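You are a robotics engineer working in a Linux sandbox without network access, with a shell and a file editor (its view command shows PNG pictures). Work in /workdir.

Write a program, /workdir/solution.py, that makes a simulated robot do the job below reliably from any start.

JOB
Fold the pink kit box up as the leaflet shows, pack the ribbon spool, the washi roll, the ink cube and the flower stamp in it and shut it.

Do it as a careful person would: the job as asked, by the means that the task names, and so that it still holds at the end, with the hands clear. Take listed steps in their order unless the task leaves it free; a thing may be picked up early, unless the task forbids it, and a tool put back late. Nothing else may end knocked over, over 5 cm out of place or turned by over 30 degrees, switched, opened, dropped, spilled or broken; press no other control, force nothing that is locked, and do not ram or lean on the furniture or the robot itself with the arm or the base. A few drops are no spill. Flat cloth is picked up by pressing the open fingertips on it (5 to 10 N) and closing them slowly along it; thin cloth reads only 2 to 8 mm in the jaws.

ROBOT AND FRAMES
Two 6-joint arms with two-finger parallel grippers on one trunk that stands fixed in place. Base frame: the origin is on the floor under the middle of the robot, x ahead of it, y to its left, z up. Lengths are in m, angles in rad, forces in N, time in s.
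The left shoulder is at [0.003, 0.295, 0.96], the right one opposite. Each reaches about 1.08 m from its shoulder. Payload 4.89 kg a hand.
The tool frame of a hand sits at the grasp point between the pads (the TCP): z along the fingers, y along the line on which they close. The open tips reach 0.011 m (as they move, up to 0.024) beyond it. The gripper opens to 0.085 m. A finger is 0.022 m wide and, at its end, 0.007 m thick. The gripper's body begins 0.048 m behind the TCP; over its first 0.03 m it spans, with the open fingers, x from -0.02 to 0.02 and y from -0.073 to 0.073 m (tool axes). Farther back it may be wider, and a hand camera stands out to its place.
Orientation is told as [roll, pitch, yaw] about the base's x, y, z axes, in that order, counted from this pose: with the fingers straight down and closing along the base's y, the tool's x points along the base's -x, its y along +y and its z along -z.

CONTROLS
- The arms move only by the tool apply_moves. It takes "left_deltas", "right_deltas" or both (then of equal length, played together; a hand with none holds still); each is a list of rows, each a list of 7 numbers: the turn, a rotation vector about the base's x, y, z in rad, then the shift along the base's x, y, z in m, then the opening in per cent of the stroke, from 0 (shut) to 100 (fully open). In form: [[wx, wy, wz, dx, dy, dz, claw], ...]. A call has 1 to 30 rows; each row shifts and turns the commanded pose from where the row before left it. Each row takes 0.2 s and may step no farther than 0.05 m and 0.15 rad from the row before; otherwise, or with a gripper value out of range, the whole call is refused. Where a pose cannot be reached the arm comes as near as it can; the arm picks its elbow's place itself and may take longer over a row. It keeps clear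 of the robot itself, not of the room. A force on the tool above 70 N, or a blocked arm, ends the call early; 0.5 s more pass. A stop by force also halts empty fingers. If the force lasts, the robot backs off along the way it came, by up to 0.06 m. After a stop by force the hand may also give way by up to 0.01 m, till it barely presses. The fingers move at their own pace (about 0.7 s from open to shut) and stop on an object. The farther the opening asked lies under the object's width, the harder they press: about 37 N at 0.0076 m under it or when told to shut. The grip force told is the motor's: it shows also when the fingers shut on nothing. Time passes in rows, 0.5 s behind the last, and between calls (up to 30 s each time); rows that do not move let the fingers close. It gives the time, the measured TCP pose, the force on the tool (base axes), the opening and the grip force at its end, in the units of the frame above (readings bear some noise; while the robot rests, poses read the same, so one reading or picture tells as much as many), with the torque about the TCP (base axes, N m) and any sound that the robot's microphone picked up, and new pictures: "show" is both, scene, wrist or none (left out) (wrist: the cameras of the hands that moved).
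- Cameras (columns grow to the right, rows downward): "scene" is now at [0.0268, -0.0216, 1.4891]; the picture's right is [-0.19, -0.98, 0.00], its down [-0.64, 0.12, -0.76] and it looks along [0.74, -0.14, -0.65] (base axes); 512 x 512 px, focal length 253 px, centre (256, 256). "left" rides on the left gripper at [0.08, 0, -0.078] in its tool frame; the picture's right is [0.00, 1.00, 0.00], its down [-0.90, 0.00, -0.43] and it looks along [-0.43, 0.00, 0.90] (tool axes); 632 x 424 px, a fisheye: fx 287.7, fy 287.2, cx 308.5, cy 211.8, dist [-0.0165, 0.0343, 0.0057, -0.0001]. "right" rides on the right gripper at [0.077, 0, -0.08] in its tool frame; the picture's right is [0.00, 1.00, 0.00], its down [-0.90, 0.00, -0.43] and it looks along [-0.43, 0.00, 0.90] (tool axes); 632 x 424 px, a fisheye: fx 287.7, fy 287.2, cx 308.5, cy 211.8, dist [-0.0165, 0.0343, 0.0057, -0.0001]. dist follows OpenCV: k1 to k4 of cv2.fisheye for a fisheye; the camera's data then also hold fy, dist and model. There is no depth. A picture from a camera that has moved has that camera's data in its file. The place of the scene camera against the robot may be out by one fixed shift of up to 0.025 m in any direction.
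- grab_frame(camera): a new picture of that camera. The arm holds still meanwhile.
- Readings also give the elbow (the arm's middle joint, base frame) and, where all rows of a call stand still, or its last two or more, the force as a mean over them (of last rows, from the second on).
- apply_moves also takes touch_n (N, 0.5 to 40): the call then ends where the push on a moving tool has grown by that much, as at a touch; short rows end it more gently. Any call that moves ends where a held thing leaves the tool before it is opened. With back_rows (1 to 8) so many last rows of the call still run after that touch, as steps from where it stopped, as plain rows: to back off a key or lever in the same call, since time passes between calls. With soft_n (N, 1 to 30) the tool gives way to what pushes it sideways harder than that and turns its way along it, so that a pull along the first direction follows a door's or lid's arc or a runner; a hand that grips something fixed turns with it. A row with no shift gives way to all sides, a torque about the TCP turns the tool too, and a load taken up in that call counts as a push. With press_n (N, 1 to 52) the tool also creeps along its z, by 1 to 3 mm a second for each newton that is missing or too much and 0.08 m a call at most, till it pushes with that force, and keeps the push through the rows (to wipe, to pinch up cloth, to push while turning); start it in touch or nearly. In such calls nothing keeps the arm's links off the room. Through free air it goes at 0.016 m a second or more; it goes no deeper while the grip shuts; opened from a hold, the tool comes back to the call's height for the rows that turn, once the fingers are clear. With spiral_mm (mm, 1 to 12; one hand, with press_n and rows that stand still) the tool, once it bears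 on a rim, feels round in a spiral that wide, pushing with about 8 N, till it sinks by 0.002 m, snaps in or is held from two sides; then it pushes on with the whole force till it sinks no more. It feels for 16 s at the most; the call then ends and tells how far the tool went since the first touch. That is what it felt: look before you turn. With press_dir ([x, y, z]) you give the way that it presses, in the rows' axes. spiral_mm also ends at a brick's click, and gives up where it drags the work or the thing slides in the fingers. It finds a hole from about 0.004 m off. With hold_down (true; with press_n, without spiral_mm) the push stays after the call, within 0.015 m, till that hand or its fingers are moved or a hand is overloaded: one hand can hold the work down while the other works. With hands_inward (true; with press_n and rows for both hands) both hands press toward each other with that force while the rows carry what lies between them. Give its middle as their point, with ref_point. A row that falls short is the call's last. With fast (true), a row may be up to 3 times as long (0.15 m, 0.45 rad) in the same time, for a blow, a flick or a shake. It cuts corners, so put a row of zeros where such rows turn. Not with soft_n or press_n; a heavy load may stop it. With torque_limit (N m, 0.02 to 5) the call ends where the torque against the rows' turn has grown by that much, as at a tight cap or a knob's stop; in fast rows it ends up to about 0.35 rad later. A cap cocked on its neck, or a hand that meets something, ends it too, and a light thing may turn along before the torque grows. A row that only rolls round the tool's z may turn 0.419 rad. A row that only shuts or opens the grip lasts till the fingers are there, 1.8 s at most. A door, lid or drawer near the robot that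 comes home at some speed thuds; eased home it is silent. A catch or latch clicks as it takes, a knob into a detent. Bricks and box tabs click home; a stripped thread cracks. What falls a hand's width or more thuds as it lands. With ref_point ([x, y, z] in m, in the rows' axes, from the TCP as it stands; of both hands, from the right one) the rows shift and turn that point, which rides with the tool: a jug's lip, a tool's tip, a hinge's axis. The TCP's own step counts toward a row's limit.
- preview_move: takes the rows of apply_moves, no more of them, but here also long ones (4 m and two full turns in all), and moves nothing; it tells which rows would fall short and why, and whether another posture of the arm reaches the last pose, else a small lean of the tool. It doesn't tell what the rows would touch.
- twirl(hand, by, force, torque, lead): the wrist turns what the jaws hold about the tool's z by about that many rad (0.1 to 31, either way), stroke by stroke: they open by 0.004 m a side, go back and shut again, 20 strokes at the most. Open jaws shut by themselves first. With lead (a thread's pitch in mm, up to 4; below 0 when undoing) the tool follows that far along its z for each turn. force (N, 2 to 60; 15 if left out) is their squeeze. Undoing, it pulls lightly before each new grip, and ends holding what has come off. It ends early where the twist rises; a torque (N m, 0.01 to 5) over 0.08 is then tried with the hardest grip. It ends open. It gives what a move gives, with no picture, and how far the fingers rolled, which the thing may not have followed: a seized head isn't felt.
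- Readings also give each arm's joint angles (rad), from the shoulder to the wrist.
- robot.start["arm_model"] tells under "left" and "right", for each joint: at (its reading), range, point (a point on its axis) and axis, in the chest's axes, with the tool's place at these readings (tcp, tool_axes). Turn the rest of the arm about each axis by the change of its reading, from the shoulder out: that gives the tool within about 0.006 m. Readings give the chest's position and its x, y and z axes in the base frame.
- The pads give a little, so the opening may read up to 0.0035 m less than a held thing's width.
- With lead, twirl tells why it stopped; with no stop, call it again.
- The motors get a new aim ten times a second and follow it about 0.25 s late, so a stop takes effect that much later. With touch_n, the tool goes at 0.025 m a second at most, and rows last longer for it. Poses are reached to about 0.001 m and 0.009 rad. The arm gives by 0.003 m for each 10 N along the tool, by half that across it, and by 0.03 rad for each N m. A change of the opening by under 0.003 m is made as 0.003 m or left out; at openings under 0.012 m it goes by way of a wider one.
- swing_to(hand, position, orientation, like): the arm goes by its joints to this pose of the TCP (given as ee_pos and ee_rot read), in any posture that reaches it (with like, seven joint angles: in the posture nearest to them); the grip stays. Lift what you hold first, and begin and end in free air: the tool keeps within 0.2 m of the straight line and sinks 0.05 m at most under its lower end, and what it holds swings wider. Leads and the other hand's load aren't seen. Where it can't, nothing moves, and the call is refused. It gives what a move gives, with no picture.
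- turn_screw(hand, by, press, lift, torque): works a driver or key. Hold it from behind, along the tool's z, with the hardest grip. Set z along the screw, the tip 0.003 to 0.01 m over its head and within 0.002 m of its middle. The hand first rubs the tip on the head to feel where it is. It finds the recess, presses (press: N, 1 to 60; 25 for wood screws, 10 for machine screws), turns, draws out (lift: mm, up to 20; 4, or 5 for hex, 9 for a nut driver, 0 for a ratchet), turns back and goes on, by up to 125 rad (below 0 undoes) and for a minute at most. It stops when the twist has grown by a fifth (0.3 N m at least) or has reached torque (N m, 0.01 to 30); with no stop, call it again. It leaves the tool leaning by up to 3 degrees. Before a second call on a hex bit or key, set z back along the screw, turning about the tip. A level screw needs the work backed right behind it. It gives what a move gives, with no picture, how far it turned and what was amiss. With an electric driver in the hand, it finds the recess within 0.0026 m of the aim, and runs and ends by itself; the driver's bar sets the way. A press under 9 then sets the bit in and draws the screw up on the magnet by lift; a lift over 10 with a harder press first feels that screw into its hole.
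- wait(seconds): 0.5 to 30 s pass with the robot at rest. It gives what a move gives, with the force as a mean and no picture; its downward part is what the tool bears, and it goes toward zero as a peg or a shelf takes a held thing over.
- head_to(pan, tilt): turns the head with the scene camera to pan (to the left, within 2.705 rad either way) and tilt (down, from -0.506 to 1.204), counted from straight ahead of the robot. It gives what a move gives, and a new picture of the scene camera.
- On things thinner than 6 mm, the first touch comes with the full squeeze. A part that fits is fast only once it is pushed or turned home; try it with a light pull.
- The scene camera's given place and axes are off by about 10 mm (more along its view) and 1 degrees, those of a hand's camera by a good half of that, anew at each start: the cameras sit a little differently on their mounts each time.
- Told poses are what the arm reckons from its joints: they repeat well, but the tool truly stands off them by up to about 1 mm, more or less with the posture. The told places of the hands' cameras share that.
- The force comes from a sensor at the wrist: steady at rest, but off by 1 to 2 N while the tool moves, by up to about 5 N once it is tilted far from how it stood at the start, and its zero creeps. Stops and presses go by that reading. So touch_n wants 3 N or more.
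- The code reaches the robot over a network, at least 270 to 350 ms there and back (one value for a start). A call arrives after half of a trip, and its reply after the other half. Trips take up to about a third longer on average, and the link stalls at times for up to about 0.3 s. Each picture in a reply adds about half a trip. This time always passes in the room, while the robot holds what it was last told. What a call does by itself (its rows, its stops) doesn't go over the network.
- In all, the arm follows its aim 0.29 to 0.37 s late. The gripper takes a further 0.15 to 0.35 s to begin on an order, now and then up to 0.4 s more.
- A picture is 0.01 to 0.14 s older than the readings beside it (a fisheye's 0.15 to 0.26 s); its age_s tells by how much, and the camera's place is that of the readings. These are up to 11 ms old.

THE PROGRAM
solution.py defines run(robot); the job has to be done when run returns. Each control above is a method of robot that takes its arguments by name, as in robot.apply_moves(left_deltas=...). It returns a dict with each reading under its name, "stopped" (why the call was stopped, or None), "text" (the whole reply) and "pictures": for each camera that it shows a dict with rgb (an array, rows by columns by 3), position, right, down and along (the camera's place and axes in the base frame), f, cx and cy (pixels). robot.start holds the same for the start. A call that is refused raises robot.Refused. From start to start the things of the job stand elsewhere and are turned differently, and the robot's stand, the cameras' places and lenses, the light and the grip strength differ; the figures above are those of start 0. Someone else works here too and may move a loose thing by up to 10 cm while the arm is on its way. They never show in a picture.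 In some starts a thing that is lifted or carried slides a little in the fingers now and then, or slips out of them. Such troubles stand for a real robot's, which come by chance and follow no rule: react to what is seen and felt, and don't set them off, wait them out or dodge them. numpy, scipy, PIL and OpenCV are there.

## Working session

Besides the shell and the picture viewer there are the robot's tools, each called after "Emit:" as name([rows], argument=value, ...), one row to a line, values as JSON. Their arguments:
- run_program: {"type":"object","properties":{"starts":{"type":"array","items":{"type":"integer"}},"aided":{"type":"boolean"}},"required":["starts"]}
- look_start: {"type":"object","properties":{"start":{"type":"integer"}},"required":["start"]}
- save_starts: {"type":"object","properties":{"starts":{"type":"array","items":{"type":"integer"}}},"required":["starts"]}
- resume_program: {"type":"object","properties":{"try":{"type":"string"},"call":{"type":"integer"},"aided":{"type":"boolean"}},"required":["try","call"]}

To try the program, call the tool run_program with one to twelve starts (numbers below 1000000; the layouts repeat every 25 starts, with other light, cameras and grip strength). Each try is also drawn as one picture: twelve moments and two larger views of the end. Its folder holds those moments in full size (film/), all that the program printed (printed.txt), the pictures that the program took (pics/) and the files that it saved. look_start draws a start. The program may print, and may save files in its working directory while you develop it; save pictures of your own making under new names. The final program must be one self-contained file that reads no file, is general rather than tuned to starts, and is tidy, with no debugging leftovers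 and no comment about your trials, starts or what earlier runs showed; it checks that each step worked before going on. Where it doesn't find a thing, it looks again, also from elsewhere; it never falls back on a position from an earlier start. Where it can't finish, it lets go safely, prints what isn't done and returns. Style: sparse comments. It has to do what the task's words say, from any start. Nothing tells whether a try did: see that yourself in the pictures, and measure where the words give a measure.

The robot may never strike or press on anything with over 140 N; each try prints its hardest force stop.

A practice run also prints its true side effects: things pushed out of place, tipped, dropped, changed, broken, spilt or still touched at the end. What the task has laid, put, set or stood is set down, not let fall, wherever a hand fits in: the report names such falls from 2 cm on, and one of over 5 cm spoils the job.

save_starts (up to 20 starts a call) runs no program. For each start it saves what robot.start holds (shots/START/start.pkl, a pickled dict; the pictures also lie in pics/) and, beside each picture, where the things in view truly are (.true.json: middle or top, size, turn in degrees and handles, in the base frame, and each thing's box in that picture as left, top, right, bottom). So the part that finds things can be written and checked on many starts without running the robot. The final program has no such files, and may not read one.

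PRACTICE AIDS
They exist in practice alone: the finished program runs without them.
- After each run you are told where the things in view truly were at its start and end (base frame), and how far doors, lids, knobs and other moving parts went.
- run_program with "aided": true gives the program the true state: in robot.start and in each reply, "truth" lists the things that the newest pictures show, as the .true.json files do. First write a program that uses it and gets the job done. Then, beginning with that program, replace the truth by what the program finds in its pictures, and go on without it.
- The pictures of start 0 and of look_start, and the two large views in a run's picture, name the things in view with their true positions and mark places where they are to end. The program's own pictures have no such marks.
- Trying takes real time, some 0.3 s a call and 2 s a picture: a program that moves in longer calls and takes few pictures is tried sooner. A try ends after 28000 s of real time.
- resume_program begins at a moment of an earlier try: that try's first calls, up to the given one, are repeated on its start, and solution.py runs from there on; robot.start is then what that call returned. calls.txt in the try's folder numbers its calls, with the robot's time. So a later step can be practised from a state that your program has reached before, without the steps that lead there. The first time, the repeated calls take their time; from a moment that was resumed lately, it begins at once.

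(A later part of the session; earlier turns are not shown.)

```bash
cd /workdir; awk 'length>120 {print FILENAME":"FNR":"length": "$0}' src/[1-4]*.py | grep -vE ":\s+(LOG|REP|SEEN|ITEM)\("; cat src/37_pack.py
```

```text
src/20_card.py:111:124:         return np.vstack([GRIDS[name] @ rotation.T + shift for name, (rotation, shift) in panel_frames(self.folds).items()])
src/25_vision.py:109:122:     normals *= (np.sign(np.sum(normals * (outward - pixels), axis=1)) / (np.linalg.norm(normals, axis=1) + 1e-9))[:, None]
src/25_vision.py:136:123:     """Fits folds, place (within `shift`), level (within `level`) and, if asked, the mounts. Also gives the doubt in mm."""
src/27_table.py:66:127:         return ndimage.map_coordinates(self.free, (points - self.middle)[:, :2].T / CELL + CELLS // 2, order=1, mode="nearest")
src/28_goods.py:10:121:     Good("ink cube", 34, 34, 20, False, (0, 19), 0.25, lambda r, y: (y < -0.025) & (r + 2 * y < 0) & (r > 0), (30, -23)),
src/30_motion.py:144:124:             return room(pose) - min(near + 0.15 * np.linalg.norm(pose[0] - end[0]) for end, near in tight + [(pose, 0.012)])
src/35_steps.py:89:124:             for key in itertools.product(rad(range(0, 360, 30)), (0.3, 0.42, 0.55, 0.8), rad([0, 180, 40, -40, 140, -140])):
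src/35_steps.py:130:125:         back = [at((radius + 3) * c + 4 * s, 4 + (radius + 3) * s) for c, s in map(ring, np.linspace(self.peak - 10, 80, 4))]
src/35_steps.py:143:127:                            + [self.fork(yaw, a) for a in np.linspace(0, self.peak, 8)], MIDDLE, yaw) for yaw in rad([90, 270])]
src/35_steps.py:184:130:     result = {"front": 90, "top": 90, "inner": 90, ("side", -1): 89, ("side", 1): 89, ("front ear", -1): 90, ("front ear", 1): 90}
src/35_steps.py:191:157:         self.works = [Work(0.0, [self.astride(finger, *a) for a in ((-180, 15, 0), (-150, 50, 0), (-78, 78, 0), (-41, 58, 46.0), (-41, 14))], MIDDLE, finger)
src/35_steps.py:284:146:     sweep = ((37, 0, 108), (48, 3, 108), (58, 12, 108), (68, 18, 104), (78, 24, 98), (85, 30, 92), (89, 38, 82), (89, 47, 73), (90, 55), (90, 62))
src/35_steps.py:288:132:         self.works = [Work(0.0, [self.astride(finger, *a) for a in self.sweep + ((90, 90),)], MIDDLE, finger) for finger in (-1, 1)]
src/35_steps.py:295:132:         return [Hold(0.02, (FENCE, i), [pose, backed(pose, 0.03), self.tuck(pose, 62, 60)], MIDDLE) for i, pose in enumerate(poses)]
src/37_pack.py:28:122:         return self.top + (Z * (middle - good.height) + axes[:, 2] * (beyond - tip_depth(width))) * MM, axes, width + play
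src/37_pack.py:37:126:         self.works = [Work(0.0, [tip_pose((*good.slot, z), yaw, width=46.0) for good in GOODS for z in (6, 90)], MIDDLE, None)
src/37_pack.py:65:124:             return [(max(0.0005 * step, -0.004 * step), Item(good, top + step * outward, box.yaw + side * np.pi / 2 - spin))
src/40_job.py:91:130:                 exits = [backed(pose, 0.06), shifted(pose, 0.05 * Z), shifted(pose, 0.05 * Z + 0.02 * towards_arm(hand, pose[0]))]
src/40_job.py:97:125:         return View(camera, self.arms.call("grab_frame", camera=camera)["pictures"][camera], self.mounts, self.tints[camera])
src/40_job.py:105:125:         for cost, spin, size, aside in sorted((0.3 * abs(a) + abs(b - lean) + 0.2 * abs(c), a, b, c) for a, b, c in choices):
src/40_job.py:158:123:                 _, pose = self.vantage(hand, middle + step * aside, 0.32, math.atan2(ahead[1], ahead[0]) + rad(spin), lean)
src/40_job.py:185:123:         """Takes the box's place and the last step's outcome from a picture; if `strict`, it must tell done from undone."""
src/40_job.py:190:135:                 box = max((search_box(view, self.box.folded(choice), yaws, 0.15) for choice in choices), key=lambda found: found[0])[1]
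src/40_job.py:261:129:         return spots[(self.table.distance(spots) > 0.05) & (self.table.depth(spots) > 0.06) & (cdist(spots, card).min(1) > 0.07)]
src/40_job.py:320:121:                 if gap(tool_balls(*pose[:2], 26), self.box.folded({("side", side): 0}).moved(MIDDLE, 0).balls()) > 0.003:
src/40_job.py:328:123:         ways = [[self.box.moved(self.box.place + far * heading(bearing), self.box.yaw) for far in np.linspace(0, 0.045, 7)]
src/40_job.py:344:146:                 places.append(Box(place + swell * (sway * self.table.along - bow * self.table.inward), start.yaw + (share - lead * swell) * spin))
src/40_job.py:345:133:             if all(self.table.depth(box.place) > 0.05 and self.table.distance(box.world(footprint)).min() >= need for box in places):
src/40_job.py:347:149:                 options = [(path_ease(hand, [box.put(grip) for box in places], 0.003) - 0.005 * np.linalg.norm(yaw_and_lean(grip[1])[1]), hand, grip)
src/40_job.py:360:127:         for depth, step, spin, half in itertools.product((0.095, 0.115, 0.135, 0.155, 0.18, 0.21), np.arange(-0.3, 0.31, 0.03),
src/40_job.py:365:121:                 cost = max(np.linalg.norm(goal.place - shoulder(hand)) for hand in HANDS) + 0.1 * (abs(spin) + abs(step))
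src/40_job.py:366:128:                 cost += 0.04 * abs(wrap(goal.yaw - self.box.yaw)) - 5 * away @ unit(goal.world(corner) - self.box.world(corner))
src/40_job.py:394:132:         self.arms.move(hand, [box.put(shifted(grip, 0.003 * Z)) for box in places] + [places[-1].put(grip)], pace=15, carrying=True)
src/40_job.py:397:132:         reached = min(places, key=lambda box: np.linalg.norm(box.put(grip)[0] - pose[0]) + 0.1 * angle_between(box.put(grip), pose))
src/40_job.py:417:128:             self.arms.move(hand, [self.arms.aim[hand]] * 8, press_n=28, hold_down=True, press_dir=self.press_way(hand).tolist())


# ---------------------------------------------------------------- packing

class Item:
    """One of the goods: where the middle of its top was last seen, and the way its length lies."""

    def __init__(self, good, top, yaw=0.0):
        self.good, self.top, self.yaw, self.seen = good, np.array(top), yaw, False

    def packed(self, box):
        return self.seen and np.all(abs(box.local(self.top)[:2]) < [47, 32])

    def balls(self):
        good = self.good
        steps = np.array(list(itertools.product((-1.0, 0.0, 1.0), repeat=2)))
        if good.round:
            steps /= np.maximum(np.linalg.norm(steps, axis=1, keepdims=True), 1)
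        centres = np.c_[steps * [good.length / 2 - 8, good.width / 2 - 8], np.full(9, -8.0)]
        return np.c_[Box(self.top, self.yaw).world(centres), np.full(9, 8 * MM)]

    def grip(self, spin, lean, play=0.0):
        """The jaws round it, turned by `spin` from its length and leant about their own line."""
        good = self.good
        width = good.length if abs(math.sin(spin)) > 0.5 else good.width
        axes, middle = attitude(self.yaw + spin, lean * heading(self.yaw + spin)[:2]), good.height / 2 + 1
        beyond = (middle - 3 - 11 * abs(math.sin(lean))) / math.cos(lean)
        return self.top + (Z * (middle - good.height) + axes[:, 2] * (beyond - tip_depth(width))) * MM, axes, width + play


class Pack(Step):
    """Each attempt takes the next of the goods to its place in the box, or else to a spot nearer to it."""
    label, attempts = "pack the goods", 14
    leans = (0.0, -0.2, 0.2, -0.4, 0.4, -0.55, 0.55, -0.7, 0.7)

    def __init__(self):
        self.works = [Work(0.0, [tip_pose((*good.slot, z), yaw, width=46.0) for good in GOODS for z in (6, 90)], MIDDLE, None)
                      for yaw in rad([90, 270])]

    def transfers(self, job, item, goals):
        """Ways to take the item to one of the goals, as (score, hand, spin, lean, goal)."""
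        others = np.vstack([other.balls() for other in job.items if other is not item] + [job.box.balls()])

        def room(hand, pose):
            least = path_ease(hand, [pose, shifted(pose, 0.07 * Z)], 0.003)
            if least < 0:
                return least
            balls = body_balls(hand, *pose)
            return min(least, job.table.room_to_walls(balls), 3 * (gap(balls, others) + 0.002))

        for hand, lean, spin in itertools.product(HANDS, self.leans, rad(range(0, 360, 30 if item.good.round else 90))):
            least = room(hand, item.grip(spin, lean, 14))
            if least > 0:
                for cost, goal in goals(spin):
                    both = min(least, room(hand, goal.grip(spin, lean, 6)))
                    if both > 0:
                        swing = angle_between(item.grip(spin, lean), goal.grip(spin, lean))
                        yield min(both, 0.012) - 0.02 * abs(lean) - 0.001 * swing - cost, hand, spin, lean, goal

    def plan(self, job, item):
        good, box = item.good, job.box

        def slots(spin):
            top, outward = box.world([*good.slot, CARD + good.height]), box.way(np.sign(good.slot[0]) * X)
            return [(max(0.0005 * step, -0.004 * step), Item(good, top + step * outward, box.yaw + side * np.pi / 2 - spin))
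                    for side in (-1, 1) for step in (0, -2, 2, -5, 5)]

        def stopovers(spin):
            return [(0.05 * np.linalg.norm(spot - box.place), Item(good, spot + good.height * MM * Z, yaw - spin))
                    for spot in spots for yaw in rad(range(0, 360, 45))]

        best = max(self.transfers(job, item, slots), key=lambda way: way[0], default=None)
        if best is None:
            spots = job.bare_spots()[:4]
            best = max(self.transfers(job, item, stopovers), key=lambda way: way[0], default=None)
        if best is None:
            raise Setback(f"no hand can take the {good.name}")
        return best[1:]

    def perform(self, job, *_):
        item = next((item for item in job.items if not item.packed(job.box)), job.items[0])
        job.find(item)
        if item.packed(job.box):
            return
        hand, spin, lean, goal = self.plan(job, item)
        LOG('pack', item.good.name, hand, round(spin, 2), lean, job.box.local(goal.top).round())
        self.pick_up(job, hand, item, spin, lean)
        self.set_down(job, hand, goal.grip(spin, lean), goal)
        item.top, item.yaw = goal.top, goal.yaw

    @staticmethod
    def pick_up(job, hand, item, spin, lean):
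        arms, name = job.arms, item.good.name
        job.travel(hand, shifted(item.grip(spin, lean, 14), 0.07 * Z))
        top, yaw = item.top, item.yaw
        if not job.sight(job.picture(hand), item, 0.03) or np.linalg.norm(item.top - top) > 0.008:
            raise Setback(f"the {name} has been moved")
        item.yaw = yaw + np.clip(wrap(4 * (item.yaw - yaw)) / 4, -0.2, 0.2)
        item.seen = False
        arms.move(hand, [shifted(item.grip(spin, lean, 14), 0.025 * Z)])
        arms.move(hand, [item.grip(spin, lean, 14)], pace=5, touch_n=5)
        point, axes, _ = arms.aim[hand]
        high = (point - item.grip(spin, lean)[0])[2]
        REP(job, hand, 'at %s %.1f' % (name, high / MM))
        if high > 0.009:
            raise Setback(f"a finger came down on the {name}")
        pose = point + (0.002 if high > 0.001 else 0.0) * Z, axes, item.grip(spin, lean, -5)[2]
        arms.move(hand, [pose] * 5)
        REP(job, hand, 'grip')
        arms.load[hand] = np.c_[(item.balls()[:, :3] - point) @ axes, item.balls()[:, 3]]
        if arms.move(hand, [shifted(pose, 0.035 * Z)], pace=12) or not arms.holds(hand):
            raise Setback(f"the {name} did not stay in the fingers")

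    @staticmethod
    def set_down(job, hand, pose, goal):
        arms, width = job.arms, pose[2]
        pose = shifted(pose, 0.0, job.arms.aim[hand][2])
        job.travel(hand, shifted(pose, 0.07 * Z))
        for aside in (0, 6, 11):
            above = shifted(pose, job.box.way(aside * np.sign(goal.good.slot[1]) * Y))
            if arms.move(hand, [shifted(above, 0.026 * Z)], pace=15) or not arms.holds(hand):
                raise Setback(f"the {goal.good.name} slipped on the way")
            arms.move(hand, [shifted(above, -0.008 * Z)], pace=3, touch_n=3)
            REP(job, hand, 'down %.1f' % ((arms.aim[hand][0] - pose[0])[2] / MM))
            if (arms.aim[hand][0] - pose[0])[2] < 0.013:
                break
        pose = shifted(arms.aim[hand], 0.0, width + 6)
        arms.load[hand] = NOTHING
        arms.move(hand, [pose] * 4 + [shifted(pose, 0.07 * Z)], pace=15)

    def is_done(self, job, view):
        for item in job.items:
            if np.linalg.norm(item.top - job.box.place) < 0.12:
                job.sight(view, item, 0.04)
        return all(item.packed(job.box) for item in job.items)


def job_stages():
    """The steps in stages; within a stage their order is free."""
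    base, lid = [(0, 50), (0, -50), (0, 0)], [(0, 122), (-30, 135), (30, 135), (-30, 150), (30, 150)]
    stages = [
        [Crease("stand a side up", ("side", side), WALL, (0, -30, 30), base, 150, 82) for side in (-1, 1)],
        [Ear(kind, side) for kind in ("front ear", "back ear") for side in (-1, 1)],
        [LiftFront()], [RollFront()],
        [Rock("fold the back wall", (0, 91, 44), ON_LID, [{"base": 0}, UPRIGHT])],
        [Crease("fold a wing of the lid", ("wing", side), 40, (195, 204), lid, 160, 90) for side in (-1, 1)]
        + [Crease("fold the lid's flap", "flap", 39.4, (0, -40, 40), lid, 140, 74)],
        [Rock("stand the box upright", (44, 2), UPRIGHT, [ON_LID])],
        [Pack()], [Shut()],
    ]
    after = {}
    for earlier, stage in itertools.pairwise([[Step()]] + stages):
        before = after
        after = dict(collections.ChainMap(*[step.result for step in stage], before))
        for step in stage:
            step.follows = earlier[-1]
            step.scenery = [before, after] + [{**after, **sweep} for sweep in step.sweeps]
    return stages
```

```bash
cd /workdir; cat src/28_goods.py src/27_table.py src/30_motion.py
```

```text
# ---------------------------------------------------------------- the goods (mm)

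# `mark` gives the radii of the colour on top, `least` the match that counts as seen, `slot` the place in the box.
Good = collections.namedtuple("Good", "name length width height round mark least colour slot")
GOODS = [
    Good("ribbon spool", 42, 42, 20, True, (0, 14.5), 0.45, lambda r, y: (y > 0.11) & (y - r > 0.09), (-27, -22)),
    Good("washi roll", 42, 42, 16, True, (15.5, 21), 0.4, lambda r, y: (r < -0.06) & (r + y < -0.065), (-27, 26)),
    Good("ink cube", 34, 34, 20, False, (0, 19), 0.25, lambda r, y: (y < -0.025) & (r + 2 * y < 0) & (r > 0), (30, -23)),
    Good("flower stamp", 42, 30, 20, False, (0, 10.5), 0.55, lambda r, y: (r > 0.2) & (r + y > 0.17), (30, 24)),
]
TRAY_FLOOR = 0.004


def spot_good(view, good, near, span, allowed=None):
    """How well the good's colour mark is matched within `span` of the point `near` on its top, and where."""
    pitch = max(MM, span / 200)
    size, half = 2 * int((span + 0.03) / pitch) + 1, int(0.03 / pitch)
    mask = view.from_above(good.colour(view.red, view.yellow).astype(np.float32), near, size, pitch)
    radius = np.hypot(*np.mgrid[-half:half + 1, -half:half + 1]) * pitch / MM
    inner, outer = good.mark
    mark, border = (radius >= inner) & (radius <= outer), (radius < inner - 2) | (abs(radius - outer - 5) < 3)
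    match = cv2.matchTemplate(mask, np.float32(mark / mark.sum() - border / border.sum()), cv2.TM_CCORR)
    places = near + np.c_[(np.indices(match.shape).reshape(2, -1).T - len(match) // 2) * pitch, np.zeros(match.size)]
    scores = match.ravel() * (allowed(places) if allowed else 1)
    close = (scores >= 0.95 * scores.max()) & (np.linalg.norm(places - places[scores.argmax()], axis=1) < 0.01)
    return scores.max(), places[close].mean(0)


def square_up(view, good, top):
    """The middle and yaw at which the outline of the good's top lies best on edges of the picture."""
    a, b = good.length / 2, good.width / 2
    rim = panel_rim([(-a, -b), (a, -b), (a, b), (-a, b)], 2.0)
    across = np.c_[rim[:, :2] + np.multiply.outer([-1.0, 1.0], rim[:, 2:]), np.zeros((2, len(rim), 1))]
    channels = (view.red, view.yellow, 0.15 * np.log(view.light + 45))

    def contrast(trials):
        pixels = view.project(np.array([Box(*trial).world(across) for trial in trials]))
        return np.sqrt(np.linalg.norm([np.diff(view.read(c, pixels), axis=1)[:, 0] for c in channels], axis=0)).mean(1)

    shifts = [np.array([x, y, 0]) * MM for x in range(-4, 5) for y in range(-4, 5)]
    trials = [(top + shift, yaw) for shift in shifts for yaw in rad(range(0, 180, 2))]
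    return trials[contrast(trials).argmax()]


# ---------------------------------------------------------------- the table

CELL, CELLS = 0.005, 281
CLUTTER = 0.045  # height allowed for whatever lies on the table


class Table:
    """The bare part of the table top, its front edge, and the limits behind it and at its right end."""

    def __init__(self, views, box):
        self.middle = box.place.copy()
        steps = (np.arange(CELLS) - CELLS // 2) * CELL
        cells = np.stack([*np.meshgrid(steps, steps, indexing="ij"), np.zeros((CELLS, CELLS))], axis=-1) + self.middle
        blank = box.hides(box.place + 100 * Z, (cells - box.place - 100 * Z).reshape(-1, 3), 4).reshape(CELLS, CELLS)
        around = ndimage.binary_dilation(blank, iterations=10) & ~blank
        seen, alike, woody = np.zeros((3, CELLS, CELLS))
        for view in views:
            pink, red, light, wood = (view.from_above(channel, self.middle, CELLS, CELL)
                                      for channel in (view.pink, view.red, view.light, view.wood))
            sample = around & (wood > 0.5)
            if sample.sum() > 100:
                weight = (light > 0.3 * np.median(light[sample])) / np.linalg.norm(cells - view.eye, axis=-1) ** 2
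                seen += weight
                alike += weight * (red > 0.02) * (abs(pink - np.median(pink[sample])) < 0.022)
                woody += weight * (red > 0.02) * (pink < 0.55 * np.median(pink[sample]))
        top = self.patch(blank | (alike > 0.55 * seen))
        self.inward, self.front = self.front_edge(cells[top & ~ndimage.binary_erosion(top)])
        self.along = np.cross(Z, self.inward)
        depth, along = self.depth(cells), cells @ self.along
        top = self.patch((blank | (woody > 0.5 * seen)) & (depth > 0))
        strips = np.round(along[top] / 0.02).astype(int)
        self.back = np.median(ndimage.maximum(depth[top], strips - strips.min(), np.unique(strips - strips.min())))
        self.end = np.percentile(along[top], 0.2)
        self.free = ndimage.distance_transform_edt(top | (depth < 0.02)) * CELL - CELL / 2
        FIT.update(top=top, share=woody / (seen + 1e-6))

    @staticmethod
    def patch(mask):
        labels, _ = ndimage.label(ndimage.binary_opening(ndimage.binary_closing(mask, iterations=2), iterations=2))
        return labels == labels[CELLS // 2, CELLS // 2]

    def front_edge(self, border):
        """The line on the robot's side that most of the border follows: its inward normal and offset."""
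        bearing, best = math.atan2(self.middle[1], self.middle[0]), (0, None)
        for normal in map(heading, bearing + rad(np.arange(-60, 60, 0.5))):
            offsets = border @ normal
            counts, bins = np.histogram(offsets, self.middle @ normal + np.arange(-0.33, 0, CELL))
            counts = np.convolve(counts, np.ones(3), "same")
            if counts.max() > best[0]:
                best = (counts.max(), border[abs(offsets - bins[counts.argmax()] - CELL / 2) < 2 * CELL])
        centre = best[1].mean(0)
        normal = np.r_[np.linalg.svd((best[1] - centre)[:, :2], full_matrices=False)[2][1], 0.0]
        normal *= np.sign(normal @ self.middle)
        return normal, centre @ normal

    def depth(self, points):
        return points @ self.inward - self.front

    def spans(self, points):
        return (self.depth(points) > 0) & (self.depth(points) < self.back) & (points @ self.along > self.end)

    def distance(self, points):
        """How far the points lie, seen from above, from the nearest thing on the table."""
        return ndimage.map_coordinates(self.free, (points - self.middle)[:, :2].T / CELL + CELLS // 2, order=1, mode="nearest")

    def room_to_walls(self, balls):
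        centres, radii = balls[:, :3], balls[:, 3]
        return (np.minimum(self.back - self.depth(centres), centres @ self.along - self.end) - radii).min()

    def room(self, balls):
        above = np.maximum(balls[:, 2] - self.middle[2] - CLUTTER, 0)
        return min((np.hypot(self.distance(balls[:, :3]), above) - balls[:, 3]).min(), self.room_to_walls(balls))

# ---------------------------------------------------------------- moving the hands

NOTHING = np.zeros((0, 4))


class Failed(Exception):
    """The job cannot go on."""


class Setback(Exception):
    """A step has to be broken off and begun again."""


def between(a, b, share):
    spin = Rotation.from_matrix(b[1] @ a[1].T).as_rotvec()
    return a[0] + share * (b[0] - a[0]), turn(spin, share) @ a[1], b[2]


def angle_between(a, b):
    return math.acos(min(max((np.sum(a[1] * b[1]) - 1) / 2, -1), 1))


def shifted(pose, step, width=None):
    return pose[0] + step, pose[1], pose[2] if width is None else width


def backed(pose, distance, width=None):
    return shifted(pose, -distance * pose[1][:, 2], width)


def shoulder(hand):
    return SHOULDER * [1, 1 if hand == "left" else -1, 1]


def towards_arm(hand, point):
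    return unit((shoulder(hand) - point) * [1, 1, 0])


def ease(hand, pose):
    """Room left to the arm's limits, scaled like a clearance in m; negative when out of reach."""
    posture = arm_posture(hand, pose[0], pose[1])
    if posture is None:
        return -1.0
    joints, spare, _ = posture
    return min(1.5 * (spare - 0.003), 0.15 * min((joints - JOINT_LOW).min(), (JOINT_HIGH - joints).min()) - 0.006)


def path_ease(hand, poses, least=0.0):
    """The least ease along the poses; -1 if it falls below `least` or the wrist would have to unwind."""
    worst = 0.02
    for pose in poses:
        worst = min(worst, ease(hand, pose))
        if worst < least:
            return -1.0
    rolls = [arm_posture(hand, *pose[:2])[0][5] for pose in poses]
    return worst if np.all(np.abs(np.diff(rolls)) < np.pi) else -1.0


class Arms:
    def __init__(self, robot):
        self.robot = robot
        self.state = dict(robot.start)
        self.aim = {hand: self.measured(hand) for hand in HANDS}
        self.load = {hand: NOTHING for hand in HANDS}
        self.clicks = 0

    def call(self, name, **arguments):
        reply = getattr(self.robot, name)(**arguments)
        self.state.update(reply)
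        self.clicks += "".join(re.findall("heard:.*", reply["text"])).count("click")
        return reply

    def measured(self, hand):
        axes = Rotation.from_euler("xyz", self.state[hand + "_ee_rot"]).as_matrix() @ DOWN
        return np.array(self.state[hand + "_ee_pos"]), axes, min(self.opening(hand), 85.0)

    def opening(self, hand):
        return self.state[hand + "_gripper_width"] / MM

    def force(self, hand):
        return np.array(self.state[hand + "_wrist_force"])

    def holds(self, hand):
        return self.state[hand + "_finger_force"] > 8 and self.opening(hand) > self.aim[hand][2] + 0.5

    def balls(self, hand):
        return body_balls(hand, *self.aim[hand], np.inf)

    def steps(self, hand, way, pace):
        """Cuts a list of poses into steps of at most `pace` mm."""
        poses = []
        for a, b in zip([self.aim[hand]] + list(way), way):
            count = int(np.ceil(max(np.linalg.norm(b[0] - a[0]) / MM / pace, angle_between(a, b) / 0.13, 1e-3)))
            poses += [between(a, b, (i + 1) / count) for i in range(count)]
        return poses

    def rows(self, hand, poses):
        return [[*Rotation.from_matrix(b[1] @ a[1].T).as_rotvec().tolist(), *(b[0] - a[0]).tolist(),
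                 float(np.clip(b[2] / 0.85, 0, 100))] for a, b in zip([self.aim[hand]] + poses, poses)]

    def move(self, hand, way, pace=45.0, show="none", carrying=False, **options):
        """Runs one hand through the poses; gives the reason if it was stopped on the way."""
        poses = self.steps(hand, way, pace)
        while poses:
            batch, poses = poses[:30], poses[30:]
            stopped = self.call("apply_moves", **{hand + "_deltas": self.rows(hand, batch)},
                                show="none" if poses else show, **options)["stopped"]
            self.aim[hand] = batch[-1]
            if stopped or "press_n" in options:
                self.aim[hand] = self.measured(hand)[:2] + (batch[-1][2],)
            if stopped and "left the tool" in stopped and not (carrying or len(self.load[hand])):
                row = int(re.search(r"row (\d+)", stopped).group(1))
                poses = self.steps(hand, batch[min(row, len(batch) - 1):] + poses, pace)
            elif stopped:
                return stopped

    def move_both(self, goals):
        stopped = self.call("apply_moves", show="none",
                            **{hand + "_deltas": self.rows(hand, [goal]) for hand, goal in goals.items()})["stopped"]
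        for hand, goal in goals.items():
            self.aim[hand] = self.measured(hand)[:2] + (goal[2],) if stopped else goal
        return stopped

    def route(self, hand, goal, clearance, floor, margin):
        """A way through free air: out of the present pose, across, and into the goal."""
        start, other = self.aim[hand], self.balls(OTHER[hand])
        if gap(body_balls(hand, *goal), other) < margin:
            return None
        (yaw0, lean0), (yaw1, lean1) = yaw_and_lean(start[1]), yaw_and_lean(goal[1])
        roll = arm_posture(hand, *goal[:2])[0][5] - arm_posture(hand, *start[:2], np.inf)[0][5]
        roll *= 1 if hand == "left" else -1
        spin = roll + wrap(yaw1 - yaw0 - roll)

        def room(pose):
            balls = np.vstack([body_balls(hand, *pose, np.inf), carried(self.load[hand], *pose[:2])])
            return min(gap(balls, other) - margin, clearance(balls))

        tight = [(pose, min(room(pose), 0.012) - 0.003) for pose in (start, goal)]

        def slack(pose):
            if ease(hand, pose) < -0.002:
                return -1.0
            return room(pose) - min(near + 0.15 * np.linalg.norm(pose[0] - end[0]) for end, near in tight + [(pose, 0.012)])

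        inward, aside = towards_arm(hand, (start[0] + goal[0]) / 2), Y * np.sign(shoulder(hand)[1])
        bows = (0 * inward, 0.08 * inward, 0.18 * inward, 0.1 * aside)
        best, best_slack = None, -0.01
        for bow, height, axial in itertools.product(bows, (0.06, 0.085, 0.12, 0.18, 0.25), (False, True)):
            ends = []
            for point, axes, _ in (start, goal):
                up = -axes[:, 2] if axial else Z
                ends.append(point + up * max(floor + height - point[2], 0) / max(up[2], 0.5))
            count = int(max(np.linalg.norm(ends[1] - ends[0]) + 2 * np.linalg.norm(bow), 0.01) / 0.04 + 1)
            count = max(count, int(np.hypot(spin, np.linalg.norm(lean1 - lean0)) / 0.125) + 1)
            way = [(ends[0] + s * (ends[1] - ends[0]) + bow * np.sin(np.pi * s),
                    attitude(yaw0 + s * spin, lean0 + s * (lean1 - lean0)), goal[2] if s else start[2])
                   for s in np.linspace(0, 1, count + 1)] + [goal]
            probes = [between(start, way[0], s) for s in (0.25, 0.5, 0.75)] + way[:-1]
            probes += [between(way[-2], goal, s) for s in (0.25, 0.5, 0.75)]
            least = 1.0
            for pose in probes:
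                least = min(least, slack(pose))
                if least <= best_slack:
                    break
            if least >= 0:
                return way
            if least > best_slack:
                best, best_slack = way, least
        return best
```

```bash
cd /workdir; cp -r src old/src_035; sed -n 105,112p src/25_vision.py; sed -n 133,138p src/25_vision.py; sed -n 108,112p src/20_card.py; sed -n 1,30p src/10_kin.py; cat src/90_dev.py
```

```text
        placed.append([np.c_[rim[:, :2] + step, face] @ rotation.T + shift
                       for step in (0, rim[:, 2:], rim[:, :1:-1] * [1, -1])])
    pixels, outward, onward = view.project(box.world(np.concatenate(placed, axis=1)))
    normals = (onward - pixels)[:, ::-1] * [1, -1]
    normals *= (np.sign(np.sum(normals * (outward - pixels), axis=1)) / (np.linalg.norm(normals, axis=1) + 1e-9))[:, None]
    height, width = view.light.shape
    keep = np.flatnonzero((pixels > 10).all(1) & (pixels < [width - 10, height - 10]).all(1)
                          & (np.linalg.norm(pixels - view.centre, axis=1) < 300))


def fit_box(views, box, reaches=(14, 6, 3), shift=0.05, level=1e-5, calibrate=False):
    """Fits folds, place (within `shift`), level (within `level`) and, if asked, the mounts. Also gives the doubt in mm."""
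    creases = [name for name, angle in box.folds.items() if angle]
    cameras = sorted({view.name for view in views}) if calibrate else []
        return self.place + self.axes @ pose[0], self.axes @ pose[1], pose[2]

    def points(self):
        return np.vstack([GRIDS[name] @ rotation.T + shift for name, (rotation, shift) in panel_frames(self.folds).items()])

import collections
import contextlib
import functools
import itertools
import math
import re

import cv2
import numpy as np
from scipy import ndimage
from scipy.optimize import least_squares
from scipy.spatial.distance import cdist
from scipy.spatial.transform import Rotation

X, Y, Z = np.eye(3)
MM = 0.001
HANDS = ("left", "right")
OTHER = {"left": "right", "right": "left"}
DOWN = np.diag([-1.0, 1.0, -1.0])
rad = np.radians


def unit(v):
    v = np.asarray(v, float)
    return v / np.linalg.norm(v)


def turn(axis, angle):
    return cv2.Rodrigues(np.asarray(axis, float) * angle)[0]



import os, re, builtins, traceback, pickle, time as _time
np.set_printoptions(suppress=True, linewidth=200)
_m = re.search(r'start(\d+)', os.getcwd()); START = int(_m.group(1)) if _m else -1
_log = open('log.txt', 'w')
def LOG(*a):
    builtins.print(*a, file=_log); _log.flush()
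TRUTH = {}; NCALL = [0]; FIT = {}; NPIC = [0]
_SHORT = {'left side': 'Ls', 'right side': 'Rs', 'left front ear': 'Lfe', 'right front ear': 'Rfe', 'left back ear': 'Lbe', 'right back ear': 'Rbe', 'front wall': 'fr', 'wall top': 'top', 'inner wall': 'in', 'back wall': 'bk', 'lid': 'lid', 'lid flap': 'flap', 'left lid wing': 'Lw', 'right lid wing': 'Rw'}
def _truth(r):
    t = r.get('truth') or []
    t = t['things'] if isinstance(t, dict) else t
    return {x['name']: x for x in t}
_call = Arms.call
def _logged(self, name, **k):
    r = _call(self, name, **k); NCALL[0] += 1
    self.fresh = _truth(r) if r.get('pictures') else {}
    TRUTH.update(self.fresh)
    if name == 'grab_frame':
        os.makedirs('v', exist_ok=True); p = dict(r['pictures'][k['camera']]); p['rgb'] = cv2.imencode('.png', np.asarray(p['rgb']))[1]
        pickle.dump((k['camera'], p, self.fresh, JOB[0].box and JOB[0].box.__dict__, JOB[0].mounts, JOB[0].outcomes), open('v/%03d.pkl' % NCALL[0], 'wb'))
    if r.get('stopped') and 'as much as was asked' not in r['stopped']: LOG('   #%d STOP' % NCALL[0], r['stopped'][:120])
    for l in r.get('text', '').split('\n'):
        if re.search('sound|heard|click|thud|short|clear of', l): LOG('   #%d TXT' % NCALL[0], l[:150])
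    return r
Arms.call = _logged
AIDED = [False]; PICS = True
def _angles(fr): return ' '.join('%s=%.0f' % (_SHORT.get(k[13:], k[13:]), v['now']) for k, v in sorted(fr.items()) if k.startswith('pink kit') and abs(v.get('now', 0)) > 0.5)
def REP(job, hand, tag, pic=False):
    a = job.arms; b = job.box; m = a.measured(hand); d = ''
    if pic and PICS and AIDED[0]:
        a.call('grab_frame', camera=hand); fr = a.fresh; B = fr.get('pink kit box'); d = _angles(fr)
        if B: d += ' box %s %.0f t%s' % (b.local(B['centre']).round(0), np.degrees(wrap(rad(B['yaw']) - b.yaw)), B.get('tilt'))
    LOG('  #%d t%.0f %s %s tcp%s e%s F%s w%.1f/%.0f |' % (NCALL[0], a.state['time'], hand[0], tag, b.local(m[0]).round(), ((m[0] - a.aim[hand][0]) @ b.axes / MM).round(1), (a.force(hand) @ b.axes).round(1), a.opening(hand), a.state[hand + '_finger_force']), d)
def _name(k): return k if isinstance(k, str) else 'LR'[k[1] > 0] + ''.join(w[0] for w in k[0].split())
def SEEN(job, tag, box, *more):
    fr = getattr(job.arms, 'fresh', {}); B = fr.get('pink kit box') or (TRUTH.get('pink kit box') if 'survey' in tag else None); d = ''
    if B: d = 'err%s %.1f z%.1f' % ((on_panel('base', box.folds, [0, 0, HALF]) - box.local(B['centre']))[:2].round(1), np.degrees(wrap(box.yaw - rad(B['yaw']))), (box.place[2] - 0.74) / MM)
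    LOG('  #%d %s' % (NCALL[0], tag), box.place[:2].round(3), round(np.degrees(wrap(box.yaw)), 1), d, *more, 'n%d' % FIT.get('n', 0),
        *([] if 'confirm' in tag else ['fit', ' '.join('%s=%.0f' % (_name(k), v) for k, v in box.folds.items() if v), '| true', B and B.get('tilt'), _angles(fr)]))
def ITEM(job, item, score):
    t = getattr(job.arms, 'fresh', {}).get(item.good.name); d = ''
    if t: d = 'err%s %.0f tilt%s' % (((item.top - t['centre'])[:2] / MM).round(1), (np.degrees(item.yaw) - t['yaw'] + 45) % 90 - 45, t.get('tilt'))
    LOG('   #%d item' % NCALL[0], item.good.name[:5], round(float(score), 2), job.box.local(item.top).round(), d)
def CHECKPOINT(job):
    st = dict(box=job.box.__dict__, mounts=job.mounts, tints=job.tints, table=job.table.__dict__, holder=job.holder, hold=job.hold and tuple(job.hold), aim=job.arms.aim, wary=job.wary,
              items=[(i.top, i.yaw) for i in job.items], seen=[i.seen for i in job.items], left=[[(s.label, list(s.result)) for s in g] for g in job.stages], truth=TRUTH)
    pickle.dump(st, open('ck_%03d.pkl' % NCALL[0], 'wb')); LOG('CK', NCALL[0])
def RESTORE(job, path):
    st = pickle.load(open(path, 'rb')); NCALL[0] = int(path[-7:-4]); TRUTH.update(st['truth'])
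    job.box = Box([0, 0, 0], 0); job.box.__dict__.update(st['box']); job.mounts.update(st['mounts']); job.tints.update(st.get('tints', {}))
    job.table = Table.__new__(Table); job.table.__dict__.update(st['table'])
    job.holder, job.hold, job.wary = st['holder'], st['hold'] and Hold(*st['hold']), st['wary']; job.arms.aim = st['aim']
    job.items = [Item(g, *i) for g, i in zip(GOODS, st['items'])]
    left = [x for g in st['left'] for x in g]
    if '/031_' in path: left += [(s.label, list(s.result)) for g in job.stages for s in g if isinstance(s, Rock)]
    job.stages = [g for g in ([s for s in g if (s.label, list(s.result)) in left] for g in job.stages) if g]
    for i, s in zip(job.items, st.get('seen', [])): i.seen = s
def END(job):
    job.arms.call('grab_frame', camera='scene')
    LOG('END t%.0f calls %d cpu %.0f left %d |' % (job.arms.state['time'], NCALL[0], _time.process_time(), sum(map(len, job.stages))), _angles(TRUTH))
JOB = [None]; _init = Job.__init__
def _init2(job, robot): JOB[0] = job; _init(job, robot)
Job.__init__ = _init2
_run = run; RESUME = {}
def run(robot):
    TRUTH.update(_truth(robot.start)); AIDED[0] = bool(TRUTH)
    if START in RESUME: Job.survey = lambda job: RESTORE(job, '/workdir/runs/%s_start%d/ck_%03d.pkl' % (RESUME[START][0], START, RESUME[START][1]))
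    try: _run(robot)
    except Exception: LOG(traceback.format_exc())
```

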